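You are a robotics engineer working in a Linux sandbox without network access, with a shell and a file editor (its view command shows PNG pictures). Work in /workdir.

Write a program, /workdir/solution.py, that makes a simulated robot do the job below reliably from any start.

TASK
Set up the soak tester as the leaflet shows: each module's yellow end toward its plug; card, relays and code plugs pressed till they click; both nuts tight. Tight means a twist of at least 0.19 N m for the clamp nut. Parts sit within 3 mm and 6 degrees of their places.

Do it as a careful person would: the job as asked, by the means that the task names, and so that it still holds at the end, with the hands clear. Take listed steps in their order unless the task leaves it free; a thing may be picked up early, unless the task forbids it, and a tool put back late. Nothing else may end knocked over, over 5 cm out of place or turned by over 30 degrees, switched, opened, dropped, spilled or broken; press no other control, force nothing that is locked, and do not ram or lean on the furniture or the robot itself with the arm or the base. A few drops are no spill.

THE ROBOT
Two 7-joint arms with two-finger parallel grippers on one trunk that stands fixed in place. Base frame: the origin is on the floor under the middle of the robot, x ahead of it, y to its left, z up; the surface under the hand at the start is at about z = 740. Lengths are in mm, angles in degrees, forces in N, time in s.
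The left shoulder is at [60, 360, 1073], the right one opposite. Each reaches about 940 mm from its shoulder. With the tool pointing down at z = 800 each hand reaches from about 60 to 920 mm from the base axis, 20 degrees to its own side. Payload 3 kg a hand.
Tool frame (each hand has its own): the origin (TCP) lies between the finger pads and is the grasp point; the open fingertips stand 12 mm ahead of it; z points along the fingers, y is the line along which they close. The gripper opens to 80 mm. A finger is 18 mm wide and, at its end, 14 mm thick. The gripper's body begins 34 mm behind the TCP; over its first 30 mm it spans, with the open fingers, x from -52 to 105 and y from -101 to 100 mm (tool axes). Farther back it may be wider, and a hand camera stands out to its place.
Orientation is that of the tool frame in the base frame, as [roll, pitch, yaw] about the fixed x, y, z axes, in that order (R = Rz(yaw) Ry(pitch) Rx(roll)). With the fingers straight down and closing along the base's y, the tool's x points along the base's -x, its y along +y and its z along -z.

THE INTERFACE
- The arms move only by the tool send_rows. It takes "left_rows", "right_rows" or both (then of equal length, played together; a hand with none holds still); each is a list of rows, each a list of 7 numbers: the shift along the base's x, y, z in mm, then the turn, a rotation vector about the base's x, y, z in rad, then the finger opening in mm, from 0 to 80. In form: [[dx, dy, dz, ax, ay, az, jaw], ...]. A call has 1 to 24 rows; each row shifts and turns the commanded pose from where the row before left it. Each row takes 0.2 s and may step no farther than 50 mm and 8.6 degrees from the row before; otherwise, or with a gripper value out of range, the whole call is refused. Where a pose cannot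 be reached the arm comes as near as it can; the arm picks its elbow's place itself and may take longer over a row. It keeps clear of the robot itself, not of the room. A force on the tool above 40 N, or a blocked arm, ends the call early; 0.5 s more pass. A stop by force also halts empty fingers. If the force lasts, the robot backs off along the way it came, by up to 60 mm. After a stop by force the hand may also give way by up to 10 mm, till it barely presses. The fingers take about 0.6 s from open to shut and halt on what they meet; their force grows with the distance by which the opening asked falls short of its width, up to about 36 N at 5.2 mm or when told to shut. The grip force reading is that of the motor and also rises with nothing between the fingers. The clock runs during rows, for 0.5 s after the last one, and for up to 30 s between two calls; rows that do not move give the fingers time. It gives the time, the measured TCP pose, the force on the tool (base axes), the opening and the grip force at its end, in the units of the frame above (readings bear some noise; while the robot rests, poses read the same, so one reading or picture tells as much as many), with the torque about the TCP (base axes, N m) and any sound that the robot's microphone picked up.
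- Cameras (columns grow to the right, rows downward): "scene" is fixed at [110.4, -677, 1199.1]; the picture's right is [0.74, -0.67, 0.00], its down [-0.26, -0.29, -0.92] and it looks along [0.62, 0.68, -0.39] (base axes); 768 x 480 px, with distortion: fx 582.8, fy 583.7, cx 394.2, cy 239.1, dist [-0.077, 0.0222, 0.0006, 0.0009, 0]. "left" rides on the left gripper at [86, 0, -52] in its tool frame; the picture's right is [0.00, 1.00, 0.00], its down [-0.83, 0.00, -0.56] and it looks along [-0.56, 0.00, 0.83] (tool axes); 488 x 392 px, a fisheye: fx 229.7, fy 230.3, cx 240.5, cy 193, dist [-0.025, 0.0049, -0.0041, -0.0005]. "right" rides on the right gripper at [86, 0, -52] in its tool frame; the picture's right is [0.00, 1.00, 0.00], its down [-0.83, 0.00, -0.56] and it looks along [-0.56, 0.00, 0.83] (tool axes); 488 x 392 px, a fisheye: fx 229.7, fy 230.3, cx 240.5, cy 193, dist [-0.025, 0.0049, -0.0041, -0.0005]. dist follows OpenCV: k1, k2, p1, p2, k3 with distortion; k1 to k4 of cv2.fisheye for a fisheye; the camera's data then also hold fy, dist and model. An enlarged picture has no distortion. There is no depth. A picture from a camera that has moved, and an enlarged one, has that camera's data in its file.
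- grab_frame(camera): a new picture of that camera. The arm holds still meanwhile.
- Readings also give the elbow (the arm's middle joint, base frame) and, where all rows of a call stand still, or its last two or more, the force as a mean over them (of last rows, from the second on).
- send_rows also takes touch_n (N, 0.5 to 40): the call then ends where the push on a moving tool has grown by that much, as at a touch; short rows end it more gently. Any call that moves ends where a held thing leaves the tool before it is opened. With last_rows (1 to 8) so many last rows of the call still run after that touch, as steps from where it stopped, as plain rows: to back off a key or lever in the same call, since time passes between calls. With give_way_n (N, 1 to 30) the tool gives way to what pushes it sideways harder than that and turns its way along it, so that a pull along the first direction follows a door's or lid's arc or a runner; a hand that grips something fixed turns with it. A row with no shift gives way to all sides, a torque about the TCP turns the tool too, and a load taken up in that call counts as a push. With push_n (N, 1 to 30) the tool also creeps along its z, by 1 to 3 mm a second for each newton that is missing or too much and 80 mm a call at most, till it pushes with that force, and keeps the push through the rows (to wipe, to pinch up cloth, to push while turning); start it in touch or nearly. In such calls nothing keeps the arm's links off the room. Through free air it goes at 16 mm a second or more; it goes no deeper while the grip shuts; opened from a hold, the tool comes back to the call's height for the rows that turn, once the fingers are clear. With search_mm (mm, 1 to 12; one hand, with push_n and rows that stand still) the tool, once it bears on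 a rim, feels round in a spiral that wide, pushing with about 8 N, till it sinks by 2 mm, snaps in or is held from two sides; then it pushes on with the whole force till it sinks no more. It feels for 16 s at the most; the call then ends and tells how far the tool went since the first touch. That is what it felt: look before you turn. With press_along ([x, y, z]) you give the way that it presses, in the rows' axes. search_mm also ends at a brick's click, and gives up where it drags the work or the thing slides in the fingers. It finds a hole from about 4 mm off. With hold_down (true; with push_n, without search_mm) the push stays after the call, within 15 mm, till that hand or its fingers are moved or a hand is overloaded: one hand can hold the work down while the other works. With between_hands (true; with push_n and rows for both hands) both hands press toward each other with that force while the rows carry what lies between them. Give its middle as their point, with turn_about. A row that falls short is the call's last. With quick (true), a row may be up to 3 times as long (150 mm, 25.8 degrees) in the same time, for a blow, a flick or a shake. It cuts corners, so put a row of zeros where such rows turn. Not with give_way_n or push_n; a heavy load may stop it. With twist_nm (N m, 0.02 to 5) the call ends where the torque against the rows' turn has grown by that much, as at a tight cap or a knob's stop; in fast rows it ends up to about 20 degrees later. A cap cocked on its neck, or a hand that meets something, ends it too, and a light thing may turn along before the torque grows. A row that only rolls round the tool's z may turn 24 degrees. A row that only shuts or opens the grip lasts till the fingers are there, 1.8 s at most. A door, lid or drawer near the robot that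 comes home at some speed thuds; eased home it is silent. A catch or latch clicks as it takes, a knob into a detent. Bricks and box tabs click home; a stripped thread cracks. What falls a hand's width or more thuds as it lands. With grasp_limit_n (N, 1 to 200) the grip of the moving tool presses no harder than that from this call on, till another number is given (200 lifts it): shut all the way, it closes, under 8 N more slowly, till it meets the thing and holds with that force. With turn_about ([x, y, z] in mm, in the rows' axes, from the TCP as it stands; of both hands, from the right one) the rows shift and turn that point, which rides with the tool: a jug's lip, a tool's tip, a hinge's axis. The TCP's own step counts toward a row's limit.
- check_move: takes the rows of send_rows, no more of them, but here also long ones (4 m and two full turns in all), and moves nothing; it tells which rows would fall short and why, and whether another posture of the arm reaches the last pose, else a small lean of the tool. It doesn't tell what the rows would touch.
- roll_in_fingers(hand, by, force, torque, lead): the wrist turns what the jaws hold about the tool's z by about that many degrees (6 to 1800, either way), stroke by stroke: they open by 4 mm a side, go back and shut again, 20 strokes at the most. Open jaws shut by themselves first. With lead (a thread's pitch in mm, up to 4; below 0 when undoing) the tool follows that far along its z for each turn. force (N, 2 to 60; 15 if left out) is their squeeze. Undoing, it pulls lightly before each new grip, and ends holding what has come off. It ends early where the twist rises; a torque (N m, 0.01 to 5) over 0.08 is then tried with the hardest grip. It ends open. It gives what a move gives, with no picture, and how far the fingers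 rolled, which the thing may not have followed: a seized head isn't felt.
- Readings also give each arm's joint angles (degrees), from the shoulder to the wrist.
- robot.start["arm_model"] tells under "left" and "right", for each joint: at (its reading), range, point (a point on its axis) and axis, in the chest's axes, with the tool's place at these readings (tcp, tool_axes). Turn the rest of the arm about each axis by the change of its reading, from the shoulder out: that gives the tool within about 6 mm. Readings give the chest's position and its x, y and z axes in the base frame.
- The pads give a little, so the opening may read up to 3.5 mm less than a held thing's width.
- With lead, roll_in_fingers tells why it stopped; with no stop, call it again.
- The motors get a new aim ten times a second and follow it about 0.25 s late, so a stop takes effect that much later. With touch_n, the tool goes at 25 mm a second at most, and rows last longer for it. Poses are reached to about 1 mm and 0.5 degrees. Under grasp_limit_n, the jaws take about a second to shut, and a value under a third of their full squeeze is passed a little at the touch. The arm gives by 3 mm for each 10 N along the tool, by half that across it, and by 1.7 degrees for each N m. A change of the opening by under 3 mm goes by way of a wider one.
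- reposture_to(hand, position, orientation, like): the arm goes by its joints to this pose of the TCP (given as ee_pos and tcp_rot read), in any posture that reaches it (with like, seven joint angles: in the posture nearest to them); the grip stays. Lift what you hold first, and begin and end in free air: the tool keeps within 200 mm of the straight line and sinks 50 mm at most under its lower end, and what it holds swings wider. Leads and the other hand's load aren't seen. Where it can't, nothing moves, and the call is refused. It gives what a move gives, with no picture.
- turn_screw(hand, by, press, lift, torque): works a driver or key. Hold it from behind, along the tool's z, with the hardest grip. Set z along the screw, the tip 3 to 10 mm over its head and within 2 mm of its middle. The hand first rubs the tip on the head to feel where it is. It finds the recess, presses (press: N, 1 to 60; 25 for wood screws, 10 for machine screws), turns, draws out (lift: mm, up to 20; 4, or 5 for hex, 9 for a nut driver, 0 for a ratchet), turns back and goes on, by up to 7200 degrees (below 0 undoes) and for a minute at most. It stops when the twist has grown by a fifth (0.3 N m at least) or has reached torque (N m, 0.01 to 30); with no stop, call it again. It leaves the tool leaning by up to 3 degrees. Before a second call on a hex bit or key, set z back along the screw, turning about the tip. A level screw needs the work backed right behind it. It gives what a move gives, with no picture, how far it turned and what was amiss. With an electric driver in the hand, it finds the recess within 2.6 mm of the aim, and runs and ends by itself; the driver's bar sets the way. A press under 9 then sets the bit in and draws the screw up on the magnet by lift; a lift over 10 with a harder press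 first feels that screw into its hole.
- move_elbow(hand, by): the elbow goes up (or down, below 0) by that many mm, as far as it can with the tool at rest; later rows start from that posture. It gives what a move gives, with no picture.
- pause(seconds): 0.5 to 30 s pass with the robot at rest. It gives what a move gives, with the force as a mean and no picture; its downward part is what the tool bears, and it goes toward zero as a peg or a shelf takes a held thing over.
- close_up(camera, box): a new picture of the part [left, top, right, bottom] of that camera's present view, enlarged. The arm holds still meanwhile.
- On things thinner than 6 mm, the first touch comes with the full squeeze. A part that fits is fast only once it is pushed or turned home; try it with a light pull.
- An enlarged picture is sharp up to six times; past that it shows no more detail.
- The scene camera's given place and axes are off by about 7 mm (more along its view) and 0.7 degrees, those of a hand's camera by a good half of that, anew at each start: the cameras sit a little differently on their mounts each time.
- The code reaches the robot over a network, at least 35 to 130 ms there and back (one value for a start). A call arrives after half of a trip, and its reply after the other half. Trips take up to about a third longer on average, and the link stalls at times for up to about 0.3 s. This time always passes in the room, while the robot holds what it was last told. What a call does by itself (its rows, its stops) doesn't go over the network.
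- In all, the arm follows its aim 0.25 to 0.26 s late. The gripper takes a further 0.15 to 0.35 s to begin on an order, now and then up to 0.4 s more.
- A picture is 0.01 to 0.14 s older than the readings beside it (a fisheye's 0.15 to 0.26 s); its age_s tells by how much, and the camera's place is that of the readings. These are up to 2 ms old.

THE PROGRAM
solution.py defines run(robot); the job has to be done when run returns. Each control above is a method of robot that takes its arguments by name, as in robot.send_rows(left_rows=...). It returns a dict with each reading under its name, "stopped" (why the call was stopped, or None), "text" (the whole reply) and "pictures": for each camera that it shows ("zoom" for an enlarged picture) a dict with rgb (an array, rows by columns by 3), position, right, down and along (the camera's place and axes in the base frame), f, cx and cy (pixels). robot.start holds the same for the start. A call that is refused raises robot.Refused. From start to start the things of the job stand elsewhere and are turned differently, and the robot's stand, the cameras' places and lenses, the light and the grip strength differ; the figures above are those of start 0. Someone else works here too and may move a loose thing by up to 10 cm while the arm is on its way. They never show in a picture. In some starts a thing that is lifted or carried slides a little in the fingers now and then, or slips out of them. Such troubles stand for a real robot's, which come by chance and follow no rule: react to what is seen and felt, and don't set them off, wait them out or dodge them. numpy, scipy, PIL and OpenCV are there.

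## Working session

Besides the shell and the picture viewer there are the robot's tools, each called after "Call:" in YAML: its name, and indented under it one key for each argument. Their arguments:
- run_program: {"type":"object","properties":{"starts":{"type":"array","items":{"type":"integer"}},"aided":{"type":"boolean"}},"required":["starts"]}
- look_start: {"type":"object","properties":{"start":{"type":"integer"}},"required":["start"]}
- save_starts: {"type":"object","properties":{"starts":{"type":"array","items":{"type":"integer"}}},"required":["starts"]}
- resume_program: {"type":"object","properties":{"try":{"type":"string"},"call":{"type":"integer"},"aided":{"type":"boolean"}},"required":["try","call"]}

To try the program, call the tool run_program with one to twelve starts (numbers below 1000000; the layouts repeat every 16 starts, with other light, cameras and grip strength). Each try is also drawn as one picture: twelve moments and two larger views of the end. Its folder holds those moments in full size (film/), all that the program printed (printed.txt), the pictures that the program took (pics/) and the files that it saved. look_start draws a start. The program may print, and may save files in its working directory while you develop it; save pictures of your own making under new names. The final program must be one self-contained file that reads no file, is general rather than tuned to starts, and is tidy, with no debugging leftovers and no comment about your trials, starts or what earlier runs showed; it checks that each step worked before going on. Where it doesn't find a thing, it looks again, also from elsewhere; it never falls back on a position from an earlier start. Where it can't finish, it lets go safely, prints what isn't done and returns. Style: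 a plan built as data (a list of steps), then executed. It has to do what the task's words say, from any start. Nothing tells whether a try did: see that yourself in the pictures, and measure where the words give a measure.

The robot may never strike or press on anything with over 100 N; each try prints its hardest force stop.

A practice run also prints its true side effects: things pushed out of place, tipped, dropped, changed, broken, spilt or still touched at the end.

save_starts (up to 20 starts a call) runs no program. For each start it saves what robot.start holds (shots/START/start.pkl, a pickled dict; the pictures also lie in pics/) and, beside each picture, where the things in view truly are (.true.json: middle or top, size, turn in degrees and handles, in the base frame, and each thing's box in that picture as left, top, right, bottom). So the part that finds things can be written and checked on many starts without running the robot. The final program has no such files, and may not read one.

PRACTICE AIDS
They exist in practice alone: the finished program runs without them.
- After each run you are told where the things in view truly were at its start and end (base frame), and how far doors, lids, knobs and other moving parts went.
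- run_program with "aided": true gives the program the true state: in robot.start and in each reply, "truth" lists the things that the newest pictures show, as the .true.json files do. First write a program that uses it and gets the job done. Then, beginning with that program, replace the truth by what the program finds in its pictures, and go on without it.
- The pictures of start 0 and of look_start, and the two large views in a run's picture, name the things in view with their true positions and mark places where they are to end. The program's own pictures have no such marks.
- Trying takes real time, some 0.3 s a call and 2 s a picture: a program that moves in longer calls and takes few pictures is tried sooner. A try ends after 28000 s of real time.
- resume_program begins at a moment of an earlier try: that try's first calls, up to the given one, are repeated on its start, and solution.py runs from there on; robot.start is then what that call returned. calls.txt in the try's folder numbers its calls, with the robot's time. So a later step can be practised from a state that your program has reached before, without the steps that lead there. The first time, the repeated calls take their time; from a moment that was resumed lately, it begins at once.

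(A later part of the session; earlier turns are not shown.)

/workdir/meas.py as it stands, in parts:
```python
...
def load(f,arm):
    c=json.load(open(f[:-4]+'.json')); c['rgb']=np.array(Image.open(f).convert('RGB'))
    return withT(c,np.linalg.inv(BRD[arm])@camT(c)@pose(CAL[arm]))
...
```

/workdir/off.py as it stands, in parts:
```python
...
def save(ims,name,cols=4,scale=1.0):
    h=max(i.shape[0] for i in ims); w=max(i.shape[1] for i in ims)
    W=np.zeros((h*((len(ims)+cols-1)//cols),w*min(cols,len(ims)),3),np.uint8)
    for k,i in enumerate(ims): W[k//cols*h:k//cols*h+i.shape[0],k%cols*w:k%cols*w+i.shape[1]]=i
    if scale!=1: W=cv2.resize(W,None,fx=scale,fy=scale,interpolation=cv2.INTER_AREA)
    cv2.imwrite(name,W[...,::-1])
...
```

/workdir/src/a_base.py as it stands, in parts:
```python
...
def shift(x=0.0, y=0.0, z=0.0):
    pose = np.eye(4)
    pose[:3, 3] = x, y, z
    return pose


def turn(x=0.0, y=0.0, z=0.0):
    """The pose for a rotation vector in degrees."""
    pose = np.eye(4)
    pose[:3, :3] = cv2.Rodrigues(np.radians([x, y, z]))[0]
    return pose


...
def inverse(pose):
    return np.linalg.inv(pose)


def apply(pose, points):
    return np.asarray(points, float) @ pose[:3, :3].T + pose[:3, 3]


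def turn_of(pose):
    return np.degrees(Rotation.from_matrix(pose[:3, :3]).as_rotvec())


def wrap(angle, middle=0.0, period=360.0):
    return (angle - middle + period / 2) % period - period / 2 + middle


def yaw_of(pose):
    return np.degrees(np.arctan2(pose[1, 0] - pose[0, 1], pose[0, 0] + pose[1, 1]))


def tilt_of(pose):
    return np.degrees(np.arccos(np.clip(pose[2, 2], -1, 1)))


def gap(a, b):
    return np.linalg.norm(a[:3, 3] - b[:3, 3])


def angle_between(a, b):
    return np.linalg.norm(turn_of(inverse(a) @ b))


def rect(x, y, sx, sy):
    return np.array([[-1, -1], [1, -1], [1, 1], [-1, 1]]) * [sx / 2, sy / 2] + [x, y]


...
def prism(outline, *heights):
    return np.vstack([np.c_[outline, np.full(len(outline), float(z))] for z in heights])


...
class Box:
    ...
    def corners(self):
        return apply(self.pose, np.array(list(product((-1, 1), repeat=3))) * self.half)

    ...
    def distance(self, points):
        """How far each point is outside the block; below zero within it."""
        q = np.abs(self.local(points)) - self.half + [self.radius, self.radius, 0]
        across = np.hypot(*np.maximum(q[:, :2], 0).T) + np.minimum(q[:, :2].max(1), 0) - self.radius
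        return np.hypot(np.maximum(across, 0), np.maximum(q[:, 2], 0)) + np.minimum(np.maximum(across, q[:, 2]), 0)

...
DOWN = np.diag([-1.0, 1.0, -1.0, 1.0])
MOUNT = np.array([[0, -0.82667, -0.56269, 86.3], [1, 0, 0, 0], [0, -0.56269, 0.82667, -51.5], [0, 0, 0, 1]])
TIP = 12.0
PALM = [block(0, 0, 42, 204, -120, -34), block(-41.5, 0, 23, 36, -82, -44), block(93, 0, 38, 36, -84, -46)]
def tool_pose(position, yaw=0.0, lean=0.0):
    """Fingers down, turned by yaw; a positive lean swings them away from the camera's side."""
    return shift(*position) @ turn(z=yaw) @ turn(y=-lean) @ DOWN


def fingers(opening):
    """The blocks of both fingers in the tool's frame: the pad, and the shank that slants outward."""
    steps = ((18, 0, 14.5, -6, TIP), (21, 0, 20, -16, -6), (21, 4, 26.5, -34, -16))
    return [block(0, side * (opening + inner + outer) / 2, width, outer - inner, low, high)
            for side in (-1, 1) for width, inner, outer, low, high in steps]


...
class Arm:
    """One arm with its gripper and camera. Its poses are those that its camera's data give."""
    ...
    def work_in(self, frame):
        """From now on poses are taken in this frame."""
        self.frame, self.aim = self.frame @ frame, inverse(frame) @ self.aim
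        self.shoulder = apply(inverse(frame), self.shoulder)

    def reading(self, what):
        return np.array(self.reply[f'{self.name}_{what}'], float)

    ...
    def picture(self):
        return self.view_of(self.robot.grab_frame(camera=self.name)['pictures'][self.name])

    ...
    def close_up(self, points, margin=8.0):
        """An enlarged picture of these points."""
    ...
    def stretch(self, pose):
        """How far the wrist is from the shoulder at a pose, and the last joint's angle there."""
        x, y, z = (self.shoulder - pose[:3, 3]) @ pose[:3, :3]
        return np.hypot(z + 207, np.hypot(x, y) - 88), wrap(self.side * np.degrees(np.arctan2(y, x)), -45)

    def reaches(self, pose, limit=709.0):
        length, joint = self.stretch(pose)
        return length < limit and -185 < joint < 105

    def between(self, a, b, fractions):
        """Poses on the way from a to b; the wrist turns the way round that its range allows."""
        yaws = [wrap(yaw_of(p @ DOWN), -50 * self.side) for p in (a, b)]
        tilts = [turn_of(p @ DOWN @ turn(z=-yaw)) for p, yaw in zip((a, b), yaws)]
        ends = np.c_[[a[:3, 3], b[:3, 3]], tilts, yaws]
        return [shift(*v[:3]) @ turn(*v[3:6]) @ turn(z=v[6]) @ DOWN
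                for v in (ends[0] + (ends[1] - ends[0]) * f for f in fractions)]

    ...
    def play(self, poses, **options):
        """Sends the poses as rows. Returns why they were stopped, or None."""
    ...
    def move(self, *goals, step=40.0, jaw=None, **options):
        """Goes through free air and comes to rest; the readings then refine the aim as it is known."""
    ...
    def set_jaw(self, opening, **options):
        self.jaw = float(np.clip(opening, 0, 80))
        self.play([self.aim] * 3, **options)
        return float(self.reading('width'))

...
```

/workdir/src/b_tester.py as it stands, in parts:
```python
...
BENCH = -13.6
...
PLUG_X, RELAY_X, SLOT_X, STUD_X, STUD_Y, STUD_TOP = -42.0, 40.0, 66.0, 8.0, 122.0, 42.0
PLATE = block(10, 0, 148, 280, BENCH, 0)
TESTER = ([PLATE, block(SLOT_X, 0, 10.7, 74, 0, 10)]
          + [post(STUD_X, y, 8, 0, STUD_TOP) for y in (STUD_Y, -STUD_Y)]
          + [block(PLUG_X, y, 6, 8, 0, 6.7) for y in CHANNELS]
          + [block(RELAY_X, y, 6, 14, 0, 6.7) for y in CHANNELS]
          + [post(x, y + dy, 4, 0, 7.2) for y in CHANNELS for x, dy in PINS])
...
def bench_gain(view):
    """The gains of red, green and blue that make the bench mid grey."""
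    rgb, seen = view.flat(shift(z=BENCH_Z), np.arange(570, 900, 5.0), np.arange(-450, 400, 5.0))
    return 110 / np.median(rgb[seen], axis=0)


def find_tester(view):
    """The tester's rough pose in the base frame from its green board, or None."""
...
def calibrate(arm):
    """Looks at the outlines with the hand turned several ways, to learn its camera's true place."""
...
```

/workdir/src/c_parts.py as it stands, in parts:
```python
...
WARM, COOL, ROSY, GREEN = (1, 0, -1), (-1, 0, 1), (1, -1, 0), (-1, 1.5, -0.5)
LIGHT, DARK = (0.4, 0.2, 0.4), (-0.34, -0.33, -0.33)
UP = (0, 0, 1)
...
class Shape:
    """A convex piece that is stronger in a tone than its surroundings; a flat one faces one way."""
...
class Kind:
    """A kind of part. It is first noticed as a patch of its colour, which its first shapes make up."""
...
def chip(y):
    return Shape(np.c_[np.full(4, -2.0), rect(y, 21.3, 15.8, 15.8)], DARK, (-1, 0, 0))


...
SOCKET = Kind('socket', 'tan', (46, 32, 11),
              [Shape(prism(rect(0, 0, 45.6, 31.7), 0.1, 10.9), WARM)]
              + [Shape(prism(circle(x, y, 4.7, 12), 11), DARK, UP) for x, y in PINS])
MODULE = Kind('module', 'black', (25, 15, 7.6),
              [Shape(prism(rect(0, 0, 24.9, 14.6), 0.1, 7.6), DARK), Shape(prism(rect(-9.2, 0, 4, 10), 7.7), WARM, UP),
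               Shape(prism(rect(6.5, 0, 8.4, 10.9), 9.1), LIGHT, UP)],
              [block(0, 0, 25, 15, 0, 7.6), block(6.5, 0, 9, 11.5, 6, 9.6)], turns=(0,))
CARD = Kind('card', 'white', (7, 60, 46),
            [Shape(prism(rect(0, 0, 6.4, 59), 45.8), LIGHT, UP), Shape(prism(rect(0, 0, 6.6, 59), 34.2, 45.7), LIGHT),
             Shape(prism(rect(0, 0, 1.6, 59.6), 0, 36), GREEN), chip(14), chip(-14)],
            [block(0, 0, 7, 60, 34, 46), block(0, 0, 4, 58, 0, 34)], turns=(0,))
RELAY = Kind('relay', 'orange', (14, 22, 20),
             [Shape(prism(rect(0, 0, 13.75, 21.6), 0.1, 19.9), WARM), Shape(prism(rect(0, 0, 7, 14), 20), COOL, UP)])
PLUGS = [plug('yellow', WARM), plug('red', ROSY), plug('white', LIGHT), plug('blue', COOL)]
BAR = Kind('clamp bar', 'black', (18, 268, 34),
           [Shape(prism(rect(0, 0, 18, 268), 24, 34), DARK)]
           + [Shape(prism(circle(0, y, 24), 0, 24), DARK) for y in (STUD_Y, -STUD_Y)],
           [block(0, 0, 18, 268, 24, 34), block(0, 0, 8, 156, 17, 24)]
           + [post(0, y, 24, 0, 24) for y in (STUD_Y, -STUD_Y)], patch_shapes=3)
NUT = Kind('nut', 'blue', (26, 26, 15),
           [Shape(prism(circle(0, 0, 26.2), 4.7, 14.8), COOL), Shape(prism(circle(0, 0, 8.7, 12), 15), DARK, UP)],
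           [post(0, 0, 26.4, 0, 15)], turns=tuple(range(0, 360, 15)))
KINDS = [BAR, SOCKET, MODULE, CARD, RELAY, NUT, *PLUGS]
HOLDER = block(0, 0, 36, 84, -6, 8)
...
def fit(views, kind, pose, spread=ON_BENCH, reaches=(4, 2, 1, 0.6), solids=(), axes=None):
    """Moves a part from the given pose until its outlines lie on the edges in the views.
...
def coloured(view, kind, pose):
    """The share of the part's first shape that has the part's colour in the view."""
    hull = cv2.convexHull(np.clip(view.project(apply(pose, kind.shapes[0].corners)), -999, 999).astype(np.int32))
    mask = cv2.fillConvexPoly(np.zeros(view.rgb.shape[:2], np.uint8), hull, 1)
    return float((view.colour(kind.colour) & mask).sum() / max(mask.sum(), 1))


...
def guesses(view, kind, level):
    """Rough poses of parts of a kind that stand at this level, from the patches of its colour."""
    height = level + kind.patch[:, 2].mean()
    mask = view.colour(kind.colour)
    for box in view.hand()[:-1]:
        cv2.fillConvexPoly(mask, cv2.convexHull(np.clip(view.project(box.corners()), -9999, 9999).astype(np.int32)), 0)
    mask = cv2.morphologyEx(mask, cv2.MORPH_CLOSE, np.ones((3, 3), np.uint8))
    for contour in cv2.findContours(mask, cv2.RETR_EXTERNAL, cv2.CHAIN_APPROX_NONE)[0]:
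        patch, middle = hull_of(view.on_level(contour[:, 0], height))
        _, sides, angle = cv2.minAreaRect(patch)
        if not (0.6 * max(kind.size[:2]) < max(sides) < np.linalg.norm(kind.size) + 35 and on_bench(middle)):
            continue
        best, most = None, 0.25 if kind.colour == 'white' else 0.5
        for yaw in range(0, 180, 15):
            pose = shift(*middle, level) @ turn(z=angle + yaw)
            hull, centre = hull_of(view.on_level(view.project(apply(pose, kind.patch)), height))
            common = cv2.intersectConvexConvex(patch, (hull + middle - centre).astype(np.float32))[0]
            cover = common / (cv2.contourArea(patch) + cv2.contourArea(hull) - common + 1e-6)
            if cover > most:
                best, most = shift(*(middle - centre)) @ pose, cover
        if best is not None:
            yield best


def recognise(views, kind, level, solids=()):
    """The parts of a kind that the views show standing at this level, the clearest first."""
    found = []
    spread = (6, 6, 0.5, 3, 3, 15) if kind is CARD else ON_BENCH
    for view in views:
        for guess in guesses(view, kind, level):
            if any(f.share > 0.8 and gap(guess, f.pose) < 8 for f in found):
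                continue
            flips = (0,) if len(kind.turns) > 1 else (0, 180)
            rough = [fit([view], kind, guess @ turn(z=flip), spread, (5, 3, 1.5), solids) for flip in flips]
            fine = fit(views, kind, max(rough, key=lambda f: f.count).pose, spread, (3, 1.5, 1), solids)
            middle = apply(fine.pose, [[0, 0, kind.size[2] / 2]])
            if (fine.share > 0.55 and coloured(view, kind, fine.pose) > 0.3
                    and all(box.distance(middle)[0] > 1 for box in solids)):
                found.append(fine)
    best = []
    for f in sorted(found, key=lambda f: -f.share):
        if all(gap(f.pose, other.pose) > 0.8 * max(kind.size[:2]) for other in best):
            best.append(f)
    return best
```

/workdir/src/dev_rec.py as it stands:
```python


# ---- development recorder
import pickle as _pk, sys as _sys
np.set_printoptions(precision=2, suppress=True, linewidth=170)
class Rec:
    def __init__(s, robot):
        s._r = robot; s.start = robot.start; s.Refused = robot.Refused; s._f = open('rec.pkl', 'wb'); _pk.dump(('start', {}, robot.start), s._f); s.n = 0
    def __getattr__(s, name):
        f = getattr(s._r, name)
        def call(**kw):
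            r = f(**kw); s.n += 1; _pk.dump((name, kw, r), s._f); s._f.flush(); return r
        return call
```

View /workdir/pics/a.png

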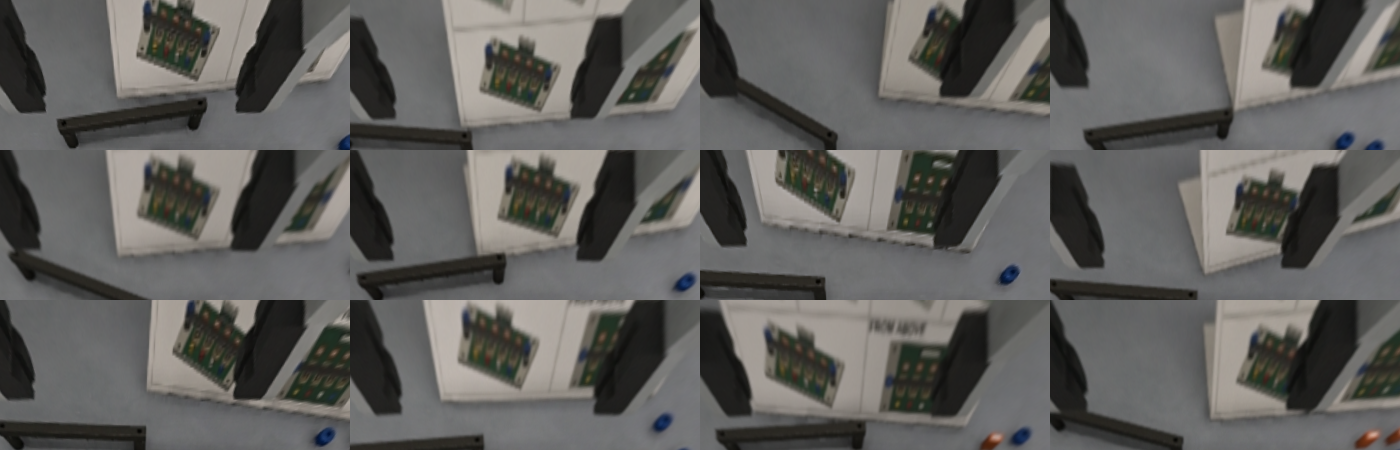

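```bash
cd /workdir && python - <<'EOF'
s=open('src/c_parts.py').read()
s=s.replace('''CARD = Kind('card', 'white', (7, 60, 46),
            [Shape(prism(rect(0, 0, 6.4, 59), 45.8), LIGHT, UP), Shape(prism(rect(0, 0, 6.6, 59), 34.2, 45.7), LIGHT),
             Shape(prism(rect(0, 0, 1.6, 59.6), 0, 36), GREEN), chip(14), chip(-14)],''','''CARD = Kind('card', 'green', (7, 60, 46),
            [Shape(prism(rect(0, 0, 1.6, 59.6), 7, 35), GREEN), Shape(prism(rect(0, 0, 6.4, 59), 45.8), LIGHT, UP),
             Shape(prism(rect(0, 0, 6.6, 59), 34.2, 45.7), LIGHT), chip(14), chip(-14)],''')
s=s.replace("best, most = None, 0.25 if kind.colour == 'white' else 0.5","best, most = None, 0.45")
s=s.replace("coloured(view, kind, fine.pose) > 0.3","coloured(view, kind, fine.pose) > 0.25")
s=s.replace("sorted(found, key=lambda f: -f.share)","sorted(found, key=lambda f: -f.share * f.count)")
open('src/c_parts.py','w').write(s)
EOF
python t.py | cut -c1-200
cat > src/d_plan.py <<'EOF'


# ---------------------------------------------------------------- grips, clearance and routes

@dataclass
class Handling:
    """How a kind of part is held and put in.

    tips: heights of the fingertips over its underside, the best first; offsets: shifts of the grip
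    along the pads; entry: how far over its seat it first meets its guides; drop: from how far over
    its seat it may be let go.
    """
    tips: tuple
    entry: float
    offsets: tuple = (0,)
    drop: float = 0.0
    clicks: bool = False
    rolls: tuple = (0,)


HANDLING = {SOCKET: Handling((3, 5), 7.2, (0, 6, -6), drop=3.0),
            MODULE: Handling((2,), 4.0, (0, 3, -3), drop=2.6),
            CARD: Handling((28,), 6.5, clicks=True),
            RELAY: Handling((6, 10, 14.5), 6.7, (0, 3, -3), clicks=True),
            BAR: Handling((17,), STUD_TOP, (0, 25, -25, 50, -50, 70, -70), rolls=(0, 8, 14, 20, 26)),
            NUT: Handling((4, 8), STUD_TOP - 34),
            **{kind: Handling((4, 8, 12), 6.7, (0, 3, -3), clicks=True) for kind in PLUGS}}


@dataclass
class Grip:
    """The tool's pose in a part's frame, the width between the pads and what speaks against it."""
    tool: np.ndarray
    width: float
    cost: float
    roll: float


def grips_of(kind):
    how, grips = HANDLING[kind], []
    yaws = (0, 90, 180, 270)[:{1: 4, 2: 2}.get(len(kind.turns), 1)]
    leans = (0, 4, 8, 12, 16, 20, 25, 30, 35, 40)
    for yaw, lean, tip, offset, roll in product(yaws, {*leans, *(-a for a in leans)}, how.tips, how.offsets,
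                                                {*how.rolls, *(-a for a in how.rolls)}):
        width = kind.size[1 if yaw % 180 == 0 else 0]
        if width > 70 or (kind is BAR and abs(lean) > 8):
            continue
        a = np.radians(abs(lean))
        height = tip + TIP * np.cos(a) + 9 * np.sin(a)
        tool = turn(z=yaw) @ shift(offset, 0, height) @ turn(x=roll) @ tool_pose((0, 0, 0), 0, lean)
        cost = ((lean / 12) ** 2 + (roll / 10) ** 2 + 8 * (tip - how.tips[0]) / (kind.size[2] - tip)
                + 14 * abs(offset) / max(kind.size[:2]))
        grips.append(Grip(tool, width + (3 if roll else 0), cost, roll))
    return sorted(grips, key=lambda grip: grip.cost)


def skin(box, spacing):
    """Points all over a block's faces."""
    grids = [np.linspace(-1, 1, int(np.ceil(2 * h / spacing)) + 1) for h in box.half]
    points = np.stack(np.meshgrid(*grids), -1).reshape(-1, 3)
    return apply(box.pose, points[np.abs(points).max(1) > 0.999] * box.half)


def hand_skin():
    """Points on the hand's forward parts: place when shut, side that they open to, and berth to give."""
    rows = []
    for box in fingers(0):
        points = skin(box, 3.5)
        berth = 0.0 if box.pose[2, 3] > 0 else 0.5
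        rows.append(np.c_[points, np.tile([np.sign(box.pose[1, 3]), berth], (len(points), 1))])
    for box in PALM:
        points = skin(box, 7)
        points = points[points[:, 2] > -70]
        rows.append(np.c_[points, np.tile([0, 3.0], (len(points), 1))])
    return np.vstack(rows)


HAND = hand_skin()
GRIPS = {kind: grips_of(kind) for kind in KINDS}
SKINS = {kind: np.vstack([skin(box, 4) for box in kind.solids]) for kind in KINDS}


def room_round(points, berths, solids, enough):
    """The least clearance between the points and the bench or solids, as far as it is under enough."""
    least = min(enough, np.min(points[:, 2] - BENCH - berths))
    for box in solids:
        near = (np.abs(points - box.pose[:3, 3]) < np.abs(box.pose[:3, :3]) @ box.half + enough + 3).all(1)
        if near.any():
            least = min(least, np.min(box.distance(points[near]) - berths[near]))
    return least


def room_for_hand(tool, opening, solids, enough=5.0):
    points = apply(tool, HAND[:, :3] + np.outer(HAND[:, 3], [0, opening / 2, 0]))
    low = points[:, 2] < max(box.corners()[:, 2].max() for box in solids) + enough + 3
    if not low.any():
        return enough
    near = [box for box in solids if box.distance(tool[None, :3, 3])[0] < 140]
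    return room_round(points[low], HAND[low, 4], near, enough)


def room_for_part(kind, pose, solids, enough=5.0):
    points = apply(pose, SKINS[kind])
    return room_round(points, np.zeros(len(points)), solids, enough)
EOF
cat > src/e_exp.py <<'EOF'


PARK = {1: tool_pose([480, 470, 1020]), -1: tool_pose([480, -470, 1020])}

@dataclass(eq=False)
class Part:
    kind: Kind
    pose: np.ndarray
    seated: bool = False

def brief(arm, tag):
    r = arm.reply
    print('   ', tag, 'p', arm.pose[:3,3], 'F', arm.reading('wrist_force'), 'w', arm.reading('width'), arm.reading('grasp_force'), r['stopped'], [l for l in r['text'].split('\n') if 'sound' in l.lower() or 'click' in l.lower()])

def feel_board(arm):
    spot = tool_pose([PLUG_X, 48 * arm.side, TIP + 5])
    arm.move(shift(z=40) @ spot, jaw=0)
    arm.move(spot, step=15)
    brief(arm, 'hover')
    arm.play([shift(z=-0.4 * k) @ spot for k in range(1, 23)], touch_n=2.5)
    brief(arm, 'touch')
    print(arm.reply['text'][:700] if arm.side > 0 else '')
    p = apply(arm.pose, [0, 0, TIP]); v = arm.picture(); print('cam tip', apply(v.tool, [0,0,TIP]))
    arm.play([arm.aim]*3); brief(arm, 'rest')
    arm.move(shift(z=60) @ spot, step=20)
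    return p

class Cell:
    def __init__(self, robot):
        self.arms = [Arm(robot, 'left'), Arm(robot, 'right')]
        self.parts, self.fixtures = [], list(TESTER)
        self.active = None
    def solids(self, without=None):
        return self.fixtures + [b.at(p.pose) for p in self.parts if p is not without for b in p.kind.solids]
    def park(self, arm):
        goal = inverse(arm.frame) @ PARK[arm.side]
        up = shift(z=max(0, goal[2, 3] - 120 - arm.aim[2, 3])) @ arm.aim
        arm.move(up, goal, step=45, jaw=80)
    def use(self, arm):
        if self.active not in (None, arm): self.park(self.active)
        self.active = arm
    def prepare(self):
        for arm in self.arms: self.park(arm)
        for arm in self.arms:
            self.use(arm)
            arm.move(tool_pose([680, -30 + 140 * arm.side, 980]))
            arm.gain = bench_gain(arm.picture())
            arm.work_in(find_tester(arm.picture()))
            s, sc = calibrate(arm)
            print(arm.name, arm.frame[:3,3], turn_of(arm.frame), arm.correction[:3,3], turn_of(arm.correction), sc)
            feel_board(arm)
            views = []
            for y in ((160, 350) if arm.side > 0 else (-120, -300)):
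                arm.move(tool_pose([-100, y, 226]), jaw=80)
                views.append(arm.picture())
                for x0, x1 in ((-220, -40), (-60, 180)):
                    views.append(arm.close_up(prism(rect((x0+x1)/2, y, x1-x0, 270), BENCH), 0))
            for kind in KINDS:
                if (kind in (BAR, SOCKET, MODULE)) != (arm.side > 0): continue
                vs = views if kind is BAR else [v for v in views if v.data.get('model') != 'fisheye']
                for f in recognise(vs, kind, BENCH + (6 if kind is CARD else 0), [PLATE] + self.solids()[len(TESTER):]):
                    self.parts.append(Part(kind, f.pose))
                    if kind is CARD: self.fixtures.append(HOLDER.at(shift(*f.pose[:3,3]) @ turn(z=yaw_of(f.pose))))
        print([p.kind.name for p in self.parts])

    def stance(self, arm, kind, grip, pose, solids, seat=False):
        best = (np.inf, None)
        for t in kind.turns:
            at = pose @ turn(z=t)
            tool = at @ grip.tool
            if not arm.reaches(tool): continue
            length, joint = arm.stretch(tool)
            cost = (max(length - 700, 0) / 6) ** 2 + (wrap(yaw_of(tool @ DOWN)) / 90) ** 2
            if cost >= best[0]: continue
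            lift = HANDLING[kind].drop if seat else 0
            room = room_for_hand(shift(z=lift) @ tool, grip.width + (4 if seat else 7), solids)
            if room < 0.5: continue
            cost += 6 / room - 1.2
            if cost < best[0]: best = (cost, at)
        return best

    def leg(self, arm, part, start, goal, seat, bound=np.inf):
        best, solids = None, self.solids(part)
        for grip in GRIPS[part.kind]:
            if grip.cost >= bound: break
            if seat and grip.roll: continue
            if seat and part.kind is NUT and tilt_of(grip.tool @ DOWN) > 0.1: continue
            c1, a = self.stance(arm, part.kind, grip, start, solids)
            if grip.cost + c1 >= bound: continue
            c2, b = self.stance(arm, part.kind, grip, goal, solids, seat)
            if grip.cost + c1 + c2 < bound:
                bound = grip.cost + c1 + c2
                best = (bound, arm, part, grip, a, b)
        return best

    def travel(self, arm, goal, jaw, part=None, held=None):
        solids = self.solids(part)
        for z in np.arange(min(arm.aim[2, 3], goal[2, 3]), 260, 8):
            a = shift(z=max(0, z - arm.aim[2, 3])) @ arm.aim
            b = shift(z=max(0, z - goal[2, 3])) @ goal
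            n = int(max(gap(a, b) / 10, angle_between(a, b) / 5)) + 2
            way = arm.between(a, b, np.linspace(0, 1, n))
            if all(room_for_hand(p, max(jaw, arm.reading('width')), solids, 9) > 8 and (part is None or room_for_part(part.kind, p @ held, solids, 7) > 6) for p in way): break
        goals = [p for p, q in ((a, arm.aim), (b, goal)) if gap(p, q) > 0.5] + [goal]
        arm.move(*goals, step=25 if part else 40, jaw=jaw)

    def pick(self, arm, part, grip, pose):
        kind = part.kind; solids = self.solids(part)
        self.use(arm)
        tool = pose @ grip.tool
        rise = kind.size[2] - (grip.tool[2, 3] - TIP) + 14
        hover = shift(z=rise) @ tool
        mid = apply(pose, kind.box.pose[:3, 3])
        def ray(t):
            d = (t @ MOUNT)[:3, 3] - mid
            return d / np.linalg.norm(d)
        opts = [shift(*(hover[:3, :3] @ [-f, s, 0] * [1, 1, 0] + [0, 0, h])) @ hover for f in (0, 30, 60) for s in (0, 40, -40) for h in (50, 80)]
        opts = [o for o in opts if arm.reaches(o) and room_for_hand(o, 80, solids, 20) > 15]
        high = min(opts, key=lambda o: ray(o) @ ray(hover))
        self.travel(arm, high, 80)
        va = arm.close_up(apply(pose, kind.box.corners()), 12)
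        sp = (6, 6, 1, 3, 3, 15) if kind is CARD else (6, 6, 1, .15, .15, 15)
        fa = fit([va], kind, pose, sp, solids=solids)
        print('  A', fa.pose[:3, 3] - pose[:3, 3], round(fa.share, 2), 'base', round(np.degrees(np.arccos(ray(high) @ ray(hover)))))
        pose = fa.pose if kind is not NUT else shift(*(fa.pose - pose)[:3, 3]) @ pose
        arm.move(shift(z=rise) @ pose @ grip.tool, step=25, jaw=grip.width + 9)
        arm.play([arm.aim] * 3)
        vb = arm.close_up(apply(pose, kind.box.corners()), 8)
        fb = fit([va, vb], kind, pose, sp, (2, 1, .6, .4), solids=solids)
        print('  B', fb.pose[:3, 3] - pose[:3, 3], round(fb.share, 2), 'z', round(fb.pose[2, 3], 2), turn_of(fb.pose), [(fit([v], kind, fb.pose, sp[:2] + (.01,) + sp[3:], (1, .5), solids).pose - fb.pose)[:2, 3] for v in (va, vb)])
        pose = fb.pose if kind is not NUT else shift(*(fb.pose - pose)[:3, 3]) @ pose
        arm.move(pose @ grip.tool, step=6, touch_n=8)
        brief(arm, 'down')
        arm.set_jaw(0); arm.play([arm.aim] * 2)
        brief(arm, 'shut')
        vc = arm.close_up(apply(pose, kind.box.corners()), 6)
        axes = shift(*apply(pose, kind.box.pose[:3, 3])) @ turn(z=yaw_of(vc.tool @ DOWN))
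        fc = fit([vc], kind, pose, (.5, 2, .1) + ((2, 2, 3) if kind in (CARD, BAR) else (.2, .2, 3)), (2, 1, .6, .4), solids, axes)
        print('  C', (inverse(axes) @ fc.pose - inverse(axes) @ pose)[:3, 3], turn_of(inverse(pose) @ fc.pose), round(fc.share, 2), 'in tool', apply(inverse(vc.tool) @ fc.pose, kind.box.pose[:3, 3]))
        held = inverse(vc.tool) @ fc.pose
        return held, self.in_hand(vc, part, held, solids)

    def in_hand(self, view, part, held, solids):
        axes = view.tool.copy(); axes[:3, 3] = apply(view.tool @ held, part.kind.box.pose[:3, 3])
        f = fit([view], part.kind, view.tool @ held, (2, .5, 2, 1, 6, 1), (4, 2, 1, .6, .4), solids, axes)
        d = inverse(axes) @ f.pose @ inverse(view.tool @ held) @ axes
        print('  hand', d[:3, 3], turn_of(d), round(f.share, 2))
        return inverse(view.tool) @ f.pose

    def place(self, arm, part, held, ref, goal):
        kind = part.kind; how = HANDLING[kind]
        arm.move(shift(z=12) @ arm.aim, step=6); brief(arm, 'lift')
        self.travel(arm, shift(z=how.entry + 8) @ goal @ inverse(held), 0, part, held)
        v = arm.close_up(apply(arm.pose @ held, kind.box.corners()), 25)
        self.in_hand(v, part, held, self.solids(part))
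        tool = goal @ inverse(held)
        arm.move(shift(z=how.entry + 2) @ tool, step=2)
        brief(arm, 'over'); print('    off', (arm.pose @ held - goal)[:3, 3])
        n = int(np.ceil(how.entry + 2 + 2))
        arm.play([shift(z=how.entry + 2 - k) @ tool for k in range(1, n + 1)], touch_n=4)
        brief(arm, 'touch'); print('    off', (arm.pose @ held - goal)[:3, 3])
        arm.close_up(apply(arm.pose @ held, kind.box.corners()), 15)
        if how.clicks:
            for tn in (10, 12, 12):
                arm.play([shift(z=-0.5 * k) @ arm.aim for k in range(1, 25)], touch_n=tn)
                brief(arm, 'push'); print('    off', (arm.pose @ held - goal)[:3, 3])
                if 'click' in arm.reply['text']: print(arm.reply['text'][-400:]); break
        w = arm.reading('width')
        arm.set_jaw(w + 6); arm.play([arm.aim] * 2); brief(arm, 'open')
        arm.move(shift(z=40) @ arm.aim, step=8)
        part.pose, part.seated = goal, True
        v = arm.close_up(apply(goal, kind.box.corners()), 15)
        f = fit([v], kind, goal, (2, 2, 2, 2, 2, 3), (3, 1.5, .8, .5), self.solids(part))
        print('  seated', (f.pose - goal)[:3, 3], turn_of(inverse(goal) @ f.pose), round(f.share, 2))

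def run(robot):
    robot = Rec(robot)
    cell = Cell(robot); cell.prepare()
    for kind, goal in ((SOCKET, shift(0, 72)), (MODULE, shift(0, 72, 7)), (CARD, shift(SLOT_X, 0, 3.5)), (RELAY, shift(RELAY_X, -72)), (PLUGS[1], shift(PLUG_X, 24)), (PLUGS[2], shift(PLUG_X, -24))):
        legs = [cell.leg(a, p, p.pose, goal, True) for p in cell.parts if p.kind is kind and not p.seated for a in cell.arms]
        legs = [l for l in legs if l]
        if not legs: print('no leg', kind.name); continue
        c, arm, part, grip, a, b = min(legs, key=lambda l: l[0])
        print(kind.name, 'call', robot.n, arm.name, round(c, 1), a[:3, 3], round(yaw_of(a)), 'grip', grip.width, grip.tool[:3, 3], turn_of(grip.tool @ DOWN))
        held, ref = cell.pick(arm, part, grip, a)
        cell.place(arm, part, held, ref, b)
    cell.park(cell.active)
EOF
cat src/a_base.py src/b_tester.py src/c_parts.py src/d_plan.py src/dev_rec.py src/e_exp.py > solution.py && python -c "
import time;t=time.time();import solution;print(time.time()-t, {k.name:len(g) for k,g in solution.GRIPS.items()}, solution.HAND.shape)"
```

```text
0: cla 96 soc 100 100 100 100 mod 96 98 97 92 car 95 rel 100 100 100 100 nut 100 100 yel 100 red 100 whi 84 blu 98 3.2s
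1: cla 91(1.8,0) soc 100 100 100 100 mod 91 85 85 86 car 93(3.0,-1) 55(248.3,174) rel 100 100 100 100 nut 100 100 yel 100 red 100 whi 84 blu 100 3.0s
10: cla 94 soc 100 93 100 100 mod 92 95 91 90 car 92 55(162.3,163) rel 100 100 100 100 nut 100 100 yel 100 red 100 whi 92 blu 100 3.8s
12: cla 96 soc 100 100 100 100 mod 93 91 90 89 car 90 rel 100 100 100 100 nut 100 100 yel 98 red 100 whi 87 100 blu 100 2.8s
15: cla 94 soc 100 100 100 100 mod 94 94 92 91 car 91 rel 99 100 98 100 nut 100 100 yel 97 red 92 whi 88 blu 97 2.9s
2: cla 96(1.8,0) soc 100 100 100 100 mod 91 94 91 89(1.8,-2) car 92 rel 98 100 100 100 nut 100 100 yel 86 red 99 whi 69 blu 100 3.6s
3: cla 95 soc 100 100 100 100 mod 94 97 92 93 car 91 rel 100 100 100 100 nut 100 100 yel 100 red 100 whi 86 67 blu 100 3.4s
4: cla 95 soc 100 100 100 100 mod 94 95 91 88 car 93 rel 90(1.2,-3) 80 99 100 nut 100 96 yel 88 red 98 whi 74 blu 95 4.6s
5: cla 95(2.3,-0) soc 100 100 100 100 mod 93 88 93 93 car 91 59(160.2,173) rel 100 100 100 100 nut 100 100 yel 99 red 100 whi 81 100 blu 100 3.8s
6: cla 89 soc 100 100 97 100 mod 90 91 91 92 car 91(2.5,1) rel 100 97 97 100 nut 100 100 yel 98 red 100 whi 85 blu 100 3.7s
7: cla 93(1.8,0) soc 100 100 100 100 mod 91 92 91 89 car 91 rel 100 100 100 100 nut 98 100 yel 100 red 100 whi 79 blu 100 3.5s
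9: cla 95 soc 100 100 100 100 mod 94 90 93 92 car 92 rel 100 100 100 100 nut 100 100 yel 100 red 100 whi 81 blu 100 3.7s
1.0736589431762695 {'clamp bar': 315, 'socket': 228, 'module': 228, 'card': 76, 'relay': 342, 'nut': 38, 'yellow plug': 342, 'red plug': 342, 'white plug': 342, 'blue plug': 342} (1977, 5)
```

Call:
run_program:
  starts: [0]

```text
start 0: the program ran to its end; ended at 335 s after 197 calls; force stops 0; side effects: none; picture: runs/011_start0/film.png
truly, at the start (base frame, mm): test socket middle [614.0, 19.0, 745.0], turned -75.0 degrees; test socket middle [685.0, 115.0, 745.0], turned -122.0 degrees; test socket middle [823.0, 154.0, 745.0], turned -64.0 degrees; test socket middle [688.0, 200.0, 745.0], turned -62.0 degrees; reference module middle [620.0, 279.0, 744.0], turned -121.0 degrees; reference module middle [790.0, 374.0, 744.0], turned -111.0 degrees; reference module middle [740.0, 274.0, 744.0], turned -57.0 degrees; reference module middle [683.0, 350.0, 744.0], turned -99.0 degrees; clamp bar middle [913.0, 123.0, 757.0], turned -82.0 degrees; logger card middle [903.0, -392.0, 769.0], turned -111.0 degrees; relay middle [743.0, -256.0, 750.0], turned -107.0 degrees; relay middle [792.0, -270.0, 750.0], turned -82.0 degrees; relay middle [671.0, -253.0, 750.0], turned -86.0 degrees; relay middle [835.0, -330.0, 750.0], turned -73.0 degrees; code plug middle [597.0, -299.0, 748.0], turned -85.0 degrees; code plug middle [645.0, -131.0, 748.0], turned -115.0 degrees
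truly, at the end (base frame, mm): test socket middle [780.0, 22.0, 759.0], turned -90.0 degrees; test socket middle [685.0, 115.0, 745.0], turned -122.0 degrees; test socket middle [823.0, 154.0, 745.0], turned -64.0 degrees; test socket middle [688.0, 200.0, 745.0], turned -62.0 degrees; reference module middle [620.0, 279.0, 744.0], turned -121.0 degrees; reference module middle [790.0, 374.0, 744.0], turned -111.0 degrees; reference module middle [740.0, 274.0, 744.0], turned -57.0 degrees; reference module middle [780.0, 21.0, 766.0], turned -91.0 degrees; clamp bar middle [913.0, 123.0, 757.0], turned -82.0 degrees; logger card middle [846.0, -50.0, 779.0], turned -90.0 degrees; relay middle [743.0, -256.0, 750.0], turned -107.0 degrees; relay middle [792.0, -270.0, 750.0], turned -82.0 degrees; relay middle [820.0, -122.0, 764.0], turned -91.0 degrees; relay middle [835.0, -330.0, 750.0], turned -73.0 degrees; code plug middle [597.0, -299.0, 748.0], turned -85.0 degrees; code plug middle [738.0, -26.0, 763.0], turned -91.0 degrees
 24.01  16.47] F [ 0.3 -0.6 -0.1] w 14.3 36.4 stopped in row 12 (left hand): the force on the tool changed by as much as was asked; the commanded pose now lies on the row's line, as far along as the tool got []
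    off [0.45 0.1  0.05]
    push p [-43.14  24.01  16.47] F [ 1.9 -0.4 -0.2] w 14.3 35.4 stopped in row 13 (left hand): the force on the tool changed by as much as was asked; the commanded pose now lies on the row's line, as far along as the tool got []
    off [0.45 0.1  0.05]
    open p [-43.44  23.91  16.17] F [0.9 0.5 0. ] w 20.5 0.1 None []
  seated [-0.02 -0.22  0.54] [ 0.03 -1.37 -0.74] 1.0
white plug call 173 right 0.6 [-144.08 -370.27  -13.59] 16 grip 15 [ 0.  0. 16.] [0. 0. 0.]
  A [ 0.36 -0.12 -0.22] 1.0 base 38
  B [-0.06 -0.3   0.8 ] 0.95 z -13.0 [ 0.08 -0.12 15.29] [array([0.  , 0.07]), array([ 0.01, -0.04])]
    down p [-143.33 -370.01    2.89] F [0.5 1.2 0.1] w 23.6 0.1 None []
    shut p [-143.23 -370.01    2.89] F [ 0.9  0.1 -0.1] w 14.4 36.2 None []
  C [1.15 0.12 0.03] [-0.   -0.1   0.19] 0.55 in tool [-0.51 -0.3   7.56]
  hand [ 1.41 -0.   -1.14] [-0.16 -2.05 -0.01] 0.92
    lift p [-143.33 -369.91   14.61] F [ 0.7 -0.1 -1.1] w 14.4 35.9 None []
  hand [ 2.35  0.   -1.77] [ 0.05 -2.72  0.  ] 1.0
    over p [-42.49 -23.79  25.44] F [-0.2 -0.2  0.4] w 14.4 36.0 None []
    off [ 0.01 -0.04  9.38]
    touch p [-41.69 -24.39  20.84] F [0.3 0.  0. ] w 14.4 36.1 stopped in row 8 (right hand): the force on the tool changed by as much as was asked; the commanded pose now lies on the row's line, as far along as the tool got []
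    off [ 0.81 -0.65  4.78]
    push p [-41.39 -24.57  15.35] F [1.5 0.1 0.9] w 14.4 35.8 stopped in row 21 (right hand): the force on the tool changed by as much as was asked; the commanded pose now lies on the row's line, as far along as the tool got []
    off [ 1.09 -0.83 -0.71]
    push p [-41.39 -24.57  15.35] F [ 1.  -0.6  0.4] w 14.4 36.1 stopped in row 13 (right hand): the force on the tool changed by as much as was asked; the commanded pose now lies on the row's line, as far along as the tool got []
    off [ 1.09 -0.83 -0.71]
    push p [-41.39 -24.57  15.35] F [ 0.7 -1.1 -0.4] w 14.4 36.1 stopped in row 12 (right hand): the force on the tool changed by as much as was asked; the commanded pose now lies on the row's line, as far along as the tool got []
    off [ 1.09 -0.83 -0.71]
    open p [-41.99 -23.87  15.25] F [-0.5  0.   0.4] w 20.4 0.0 None []
  seated [-0.44 -0.2   1.17] [-0.12 -1.83 -0.11] 1.0
```

```bash
cd /workdir && sed -e 's/stopped in row \([0-9]*\).*tool got/STOP\1/' runs/011_start0/printed.txt | cut -c1-260 | head -120
```

```text
left [780.29 -50.58 752.8 ] [ 0.18 -0.   -0.06] [-0.14  2.75  6.31] [0.1  0.07 0.12] 0.14826388853061812
    hover p [-42.49  48.16  16.65] F [-0.4  0.5  0.9] w 0.1 22.8 None []
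    touch p [-41.89  48.45  13.05] F [0.8 0.4 0.5] w 0.1 23.3 STOP12 []
time: 38.5
left_ee_pos: [738.4, -1.9, 766.3]
left_tcp_rot: [179.9, 0.0, -179.9]
left_wrist_force: [0.8, 0.4, 0.5]
left_wrist_torque: [-0.04, 0.04, -0.01]
left_width: 0.1
left_grasp_force: 23.3
left_joint angles: [20.2, 66.0, 13.0, 60.5, -14.7, 55.0, 34.2]
left_elbow: [356.3, 230.6, 1128.9]
right_ee_pos: [481.0, -469.2, 1019.9]
right_tcp_rot: [180.0, 0.0, -180.0]
right_wrist_force: [-0.7, -0.4, -0.2]
right_wrist_torque: [0.03, 0.01, 0.02]
right_width: 80.0
right_grasp_force: 0.0
right_joint angles: [-6.3, -15.9, -8.1, 143.9, -2.8, 51.8, -12.3]
right_elbow: [52.0, -372.5, 1396.8]
left joints allow a turn about the tool's z of: [250.0, -100.0]
chest position: [-0.1, 0.0, 1073.0]
chest axes: [[1
cam tip [-42.07  48.58   0.92]
    rest p [-41.91  48.46  13.04] F [-0.5 -0.6  0.7] w 0.1 23.0 None []
right [779.76 -50.63 753.7 ] [ 0.1  -0.04 -0.28] [-0.16 -3.09  1.82] [-0.29  0.09  0.06] 0.12353544778873021
    hover p [-42.35 -47.57  17.06] F [ 0.1  0.1 -0.2] w 0.0 26.8 None []
    touch p [-42.65 -47.48  12.96] F [ 0.4 -0.8  1. ] w 0.0 27.0 STOP13 []

cam tip [-42.65 -47.41   0.9 ]
    rest p [-42.65 -47.48  12.95] F [-0.1  0.4 -0.1] w 0.0 27.0 None []
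['clamp bar', 'socket', 'socket', 'socket', 'socket', 'module', 'module', 'module', 'module', 'card', 'relay', 'relay', 'relay', 'relay', 'nut', 'nut', 'yellow plug', 'red plug', 'white plug', 'blue plug']
socket call 65 left 3.6 [-166.08   68.99  -13.58] 15 grip 32 [-6.    0.   16.14] [ 0. -8.  0.]
  A [ 0.47 -0.16  0.32] 1.0 base 42
  B [ 0.1   0.11 -0.7 ] 0.97 z -13.95 [ 0.   -0.16 15.37] [array([0.08, 0.15]), array([-0.04, -0.08])]
    down p [-171.15   66.82    1.99] F [ 0.6  0.3 -0.3] w 41.1 0.1 None []
    shut p [-171.15   66.82    1.89] F [0.4 0.1 1.3] w 31.4 35.7 None []
  C [-0.46 -0.82  0.02] [0.04 0.01 0.05] 1.0 in tool [-4.32 -0.1  10.82]
  hand [ 0.56 -0.01 -0.42] [-0.03  0.33 -0.05] 0.99
    lift p [-171.67   66.83   13.27] F [ 0.2 -0.4  0.2] w 31.4 36.4 None []
  hand [ 0.58 -0.03 -0.38] [-0.06  0.33 -0.04] 1.0
    over p [-6.22 71.46 24.45] F [-0.5 -0.9 -0.6] w 31.4 36.0 None []
    off [-0.35 -0.59  8.88]
    touch p [-6.02 71.53 15.95] F [-0.4 -0.2  0.6] w 31.4 35.9 STOP12 []
    off [-0.24 -0.59  0.35]
    open p [-6.01 71.54 15.94] F [ 1.2 -0.4  0. ] w 37.2 0.1 None []
  seated [-1.   -0.09  1.05] [ 0.09  0.2  -0.01] 1.0
module call 85 left 10.9 [-97.57 399.97 -13.64] -9 grip 15 [ 0.   0.  14.6] [ 0. -4.  0.]
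  A [ 0.76  0.09 -1.23] 0.98 base 41
  B [ 0.09 -0.26 -0.49] 0.99 z -15.36 [ 0.03  0.02 -9.16] [array([-0.02,  0.12]), array([ 0.06, -0.07])]
    down p [-95.66 399.81  -0.35] F [ 0.8 -0.1  0.4] w 23.9 0.1 None []
    shut p [-95.66 399.91  -0.35] F [-0.7  0.9  0.1] w 13.9 36.4 None []
  C [0.97 0.25 0.05] [ 0.01  0.02 -0.01] 0.99 in tool [ 0.76 -0.13 11.48]
  hand [-0.57 -0.03  0.24] [-0.04 -1.18 -0.18] 0.95
    lift p [-96.57 400.05  11.68] F [ 0.8 -0.5  0.9] w 13.9 35.9 None []
  hand [-0.36 -0.01  0.13] [-0.01 -1.01 -0.  ] 0.95
    over p [ 0.41 71.73 27.21] F [ 0.1  0.4 -0.2] w 13.9 36.3 None []
    off [ 0.32 -0.41  4.9 ]
    touch p [ 0.51 71.72 24.61] F [-0.4 -0.1 -0.1] w 13.9 35.8 STOP7 []
    off [ 0.6  -0.39  2.3 ]
    open p [ 0.52 71.73 24.71] F [-0.2 -0.2 -0.3] w 20.0 0.0 None []
  seated [ 0.35 -0.29  0.2 ] [-0.18 -0.78 -1.  ] 0.82
card call 105 right 3.1 [ 127.02 -342.17   -7.53] -19 grip 60 [ 0.    0.   42.35] [  0. -20.   0.]
  A [-1.73  1.67  0.36] 0.89 base 33
  B [-0.38 -0.43  0.23] 0.72 z -6.94 [  0.82   0.5  -20.27] [array([0.22, 0.3 ]), array([-1.49,  0.2 ])]
    down p [ 124.89 -340.79   34.92] F [-1.3  0.9 -0.1] w 69.2 0.1 None []
    shut p [ 124.89 -340.89   35.12] F [-0.3  0.5  0.8] w 59.4 36.5 None []
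  C [-0.17  0.22 -0.1 ] [-0.56 -1.27  0.22] 0.73 in tool [ 6.57 -0.04 17.93]
  hand [-0.12  0.02  0.93] [0.15 7.36 0.04] 0.82
    lift p [ 124.19 -341.46   47.11] F [0.4 0.1 0.5] w 59.4 35.9 None []
  hand [ 0.32 -0.04 -0.  ] [0.12 2.26 0.06] 0.77
    over p [67.03 -0.13 54.44] F [-0.2 -0.5  0.4] w 59.4 36.2 None []
    off [ 0.6  -0.06  8.85]
    touch p [67.22  0.15 44.64] F [-1.4 -0.4 -1. ] w 59.4 35.4 STOP11 []
    off [ 0.94  0.22 -0.95]
    push p [66.32  0.27 44.52] F [-2.9  0.2 -0.1] w 59.4 35.5 STOP7 []
    off [ 0.1   0.4  -1.07]
    push p [65.92  0.17 44.52] F [-3.7  0.2  0.3] w 59.4 36.1 STOP9 []
    off [-0.3   0.3  -1.07]
    push p [65.62  0.37 44.62] F [-5.2 -1.7  0.9] w 59.4 35.5 STOP4 []
    off [-0.6   0.5  -0.97]
    open p [65.52  0.37 44.62] F [ 0.2 -1.1 -0.4] w 65.6 0.0 None []
  seated [ 2.79  0.31 -0.56] [-0.07 -5.4  -0.21] 0.95
relay call 128 right 0.4 [-107.54 -203.26  -13.38] 3 grip 22 [ 0.    0.   19.14] [ 0. -8.  0.]
  A [-0.01  0.08  0.28] 1.0 base 41
  B [ 0.01 -0.15 -0.07] 1.0 z -13.17 [-0.02  0.02  3.78] [array([-0.  ,  0.16]), array([-0.2 , -0.17])]
    down p [-106.91 -203.27    6.59] F [-1.  -0.1 -0.7] w 31.1 0.2 None []
    shut p [-106.91 -203.27    6.59] F [-0.3  0.4 -0.6] w 21.5 35.7 None []
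  C [ 0.23 -0.08 -0.04] [-0.01 -0.02  0.41] 0.95 in tool [1.56 0.15 9.6 ]
  hand [-0.25 -0.05  0.17] [-0.01 -0.02  0.04] 0.95
    lift p [-106.61 -203.97   17.89] F [0.1 0.8 0.2] w 21.5 36.8 None []
  hand [-0.07  0.08  0.08] [-0.16  0.13  0.06] 1.0
    over p [ 40.54 -72.94  28.26] F [ 0.8  0.4 -0.1] w 21.5 35.6 None []
    off [ 0.23 -0.84  8.55]
    touch p [ 41.04 -71.94  26.56] F [ 0.9  1.3 -0.9] w 21.5 35.5 STOP4 []
    off [0.73 0.15 6.84]
    push p [ 41.03 -72.26  19.56] F [-1.1  1.   7.8] w 21.5 35.7 None []
    off [ 0.79 -0.13 -0.16]
    push p [ 41.03 -72.16  19.56] F [-0.8 -0.1  2.2] w 21.5 35.8 STOP14 []
    off [ 0.72 -0.03 -0.16]
    push p [ 41.03 -72.16  19.56] F [0.4 0.4 0.9] w 21.5 35.9 STOP14 []
    off [ 0.72 -0.03 -0.16]
    open p [ 40.13 -73.07  19.26] F [-0.4 -0.1  0.1] w 27.7 0.1 None []
  seated [-0.23 -0.09  0.93] [ 0.02 -1.03 -0.39] 1.0
red plug call 150 left 0.7 [-133.66  -81.14  -13.71] -25 grip 15 [ 0.  0. 16.] [0. 0. 0.]
  A [-1.27 -0.3  -1.12] 1.0 base 29
  B [-0.44  0.15  1.82] 0.88 z -13.01 [  0.01  -0.02 -24.39] [array([0.13, 0.54]), array([ 0.17, -0.14])]
    down p [-136.14  -81.3     3.58] F [-0.3  0.2 -0.5] w 23.8 0.1 None []
    shut p [-135.84  -81.      3.68] F [ 0.5  0.5 -0.4] w 14.3 36.4 None []
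  C [1.07 0.2  0.14] [ 0.   -0.02  0.55] 1.0 in tool [-1.56  0.16  7.91]
  hand [ 0.16 -0.   -0.12] [-0.12 -0.04 -0.08] 1.0
    lift p [-135.73  -81.17   14.97] F [ 0.6 -0.5  0.8] w 14.3 35.9 None []
  hand [ 0.43 -0.   -0.27] [-0.18 -0.08  0.1 ] 1.0
    over p [-43.53  23.46  25.17] F [0.1 0.3 0. ] w 14.3 36.3 None []
    off [ 0.07 -0.48  8.75]
    touch p [-43.14  24.03  16.56] F [ 0.4  1.5 -0.6] w 14.3 36.7 STOP11 []
    off [0.45 0.12 0.15]
    push p [-43.14  24.01  16.47] F [ 0.9  1.1 -0.4] w 14.3 36.3 STOP12 []
    off [0.45 0.1  0.05]
    push p [-43.14  24.01  16.47] F [ 0.3 -0.6 -0.1] w 14.3 36.4 STOP12 []
```

```bash
cd /workdir && cat >> off.py <<'EOF'
def records(d):
    out=[]
    with open(glob.glob(f'runs/{d}*')[0]+'/rec.pkl','rb') as f:
        while True:
            try: out.append(pickle.load(f))
            except EOFError: return out
EOF
cat > t.py <<'EOF'
from off import *
R=records('011')
print(R[121][2].keys())
keys=set()
for i,(n,kw,r) in enumerate(R):
    for l in r.get('text','').split('\n'):
        k=l.split(':')[0][:40]
        if k not in keys: keys.add(k); print(i,l[:200])
Z=[(i,r['pictures']['zoom']['rgb'][::-1,::-1]) for i,(n,kw,r) in enumerate(R) if n=='close_up' and i>65]
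print([i for i,_ in Z])
save([z for k,(i,z) in enumerate(Z) if k%6!=0],'pics/a.png',5,0.55)
EOF
python t.py | tail -22
```

```text
137 4.94 times; it has an f, cx and cy of its own
140 3.82 times; it has an f, cx and cy of its own
143 4.82 times; it has an f, cx and cy of its own
145 stopped in row 14 (right hand): the force on the tool changed by as much as was asked; the commanded pose now lies on the row's line, as far along as the tool got
150 5.73 times; it has an f, cx and cy of its own
153 4.92 times; it has an f, cx and cy of its own
156 5.63 times; it has an f, cx and cy of its own
160 4.96 times; it has an f, cx and cy of its own
163 4.16 times; it has an f, cx and cy of its own
165 stopped in row 11 (left hand): the force on the tool changed by as much as was asked; the commanded pose now lies on the row's line, as far along as the tool got
166 4.93 times; it has an f, cx and cy of its own
169 stopped in row 13 (left hand): the force on the tool changed by as much as was asked; the commanded pose now lies on the row's line, as far along as the tool got
173 5.71 times; it has an f, cx and cy of its own
176 4.24 times; it has an f, cx and cy of its own
179 5.53 times; it has an f, cx and cy of its own
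186 4.14 times; it has an f, cx and cy of its own
188 stopped in row 8 (right hand): the force on the tool changed by as much as was asked; the commanded pose now lies on the row's line, as far along as the tool got
189 4.80 times; it has an f, cx and cy of its own
190 stopped in row 21 (right hand): the force on the tool changed by as much as was asked; the commanded pose now lies on the row's line, as far along as the tool got
192 stopped in row 12 (right hand): the force on the tool changed by as much as was asked; the commanded pose now lies on the row's line, as far along as the tool got
196 5.66 times; it has an f, cx and cy of its own
[68, 71, 75, 78, 81, 85, 87, 90, 94, 98, 101, 105, 108, 111, 115, 118, 121, 128, 130, 133, 137, 140, 143, 150, 153, 156, 160, 163, 166, 173, 176, 179, 183, 186, 189, 196]
```

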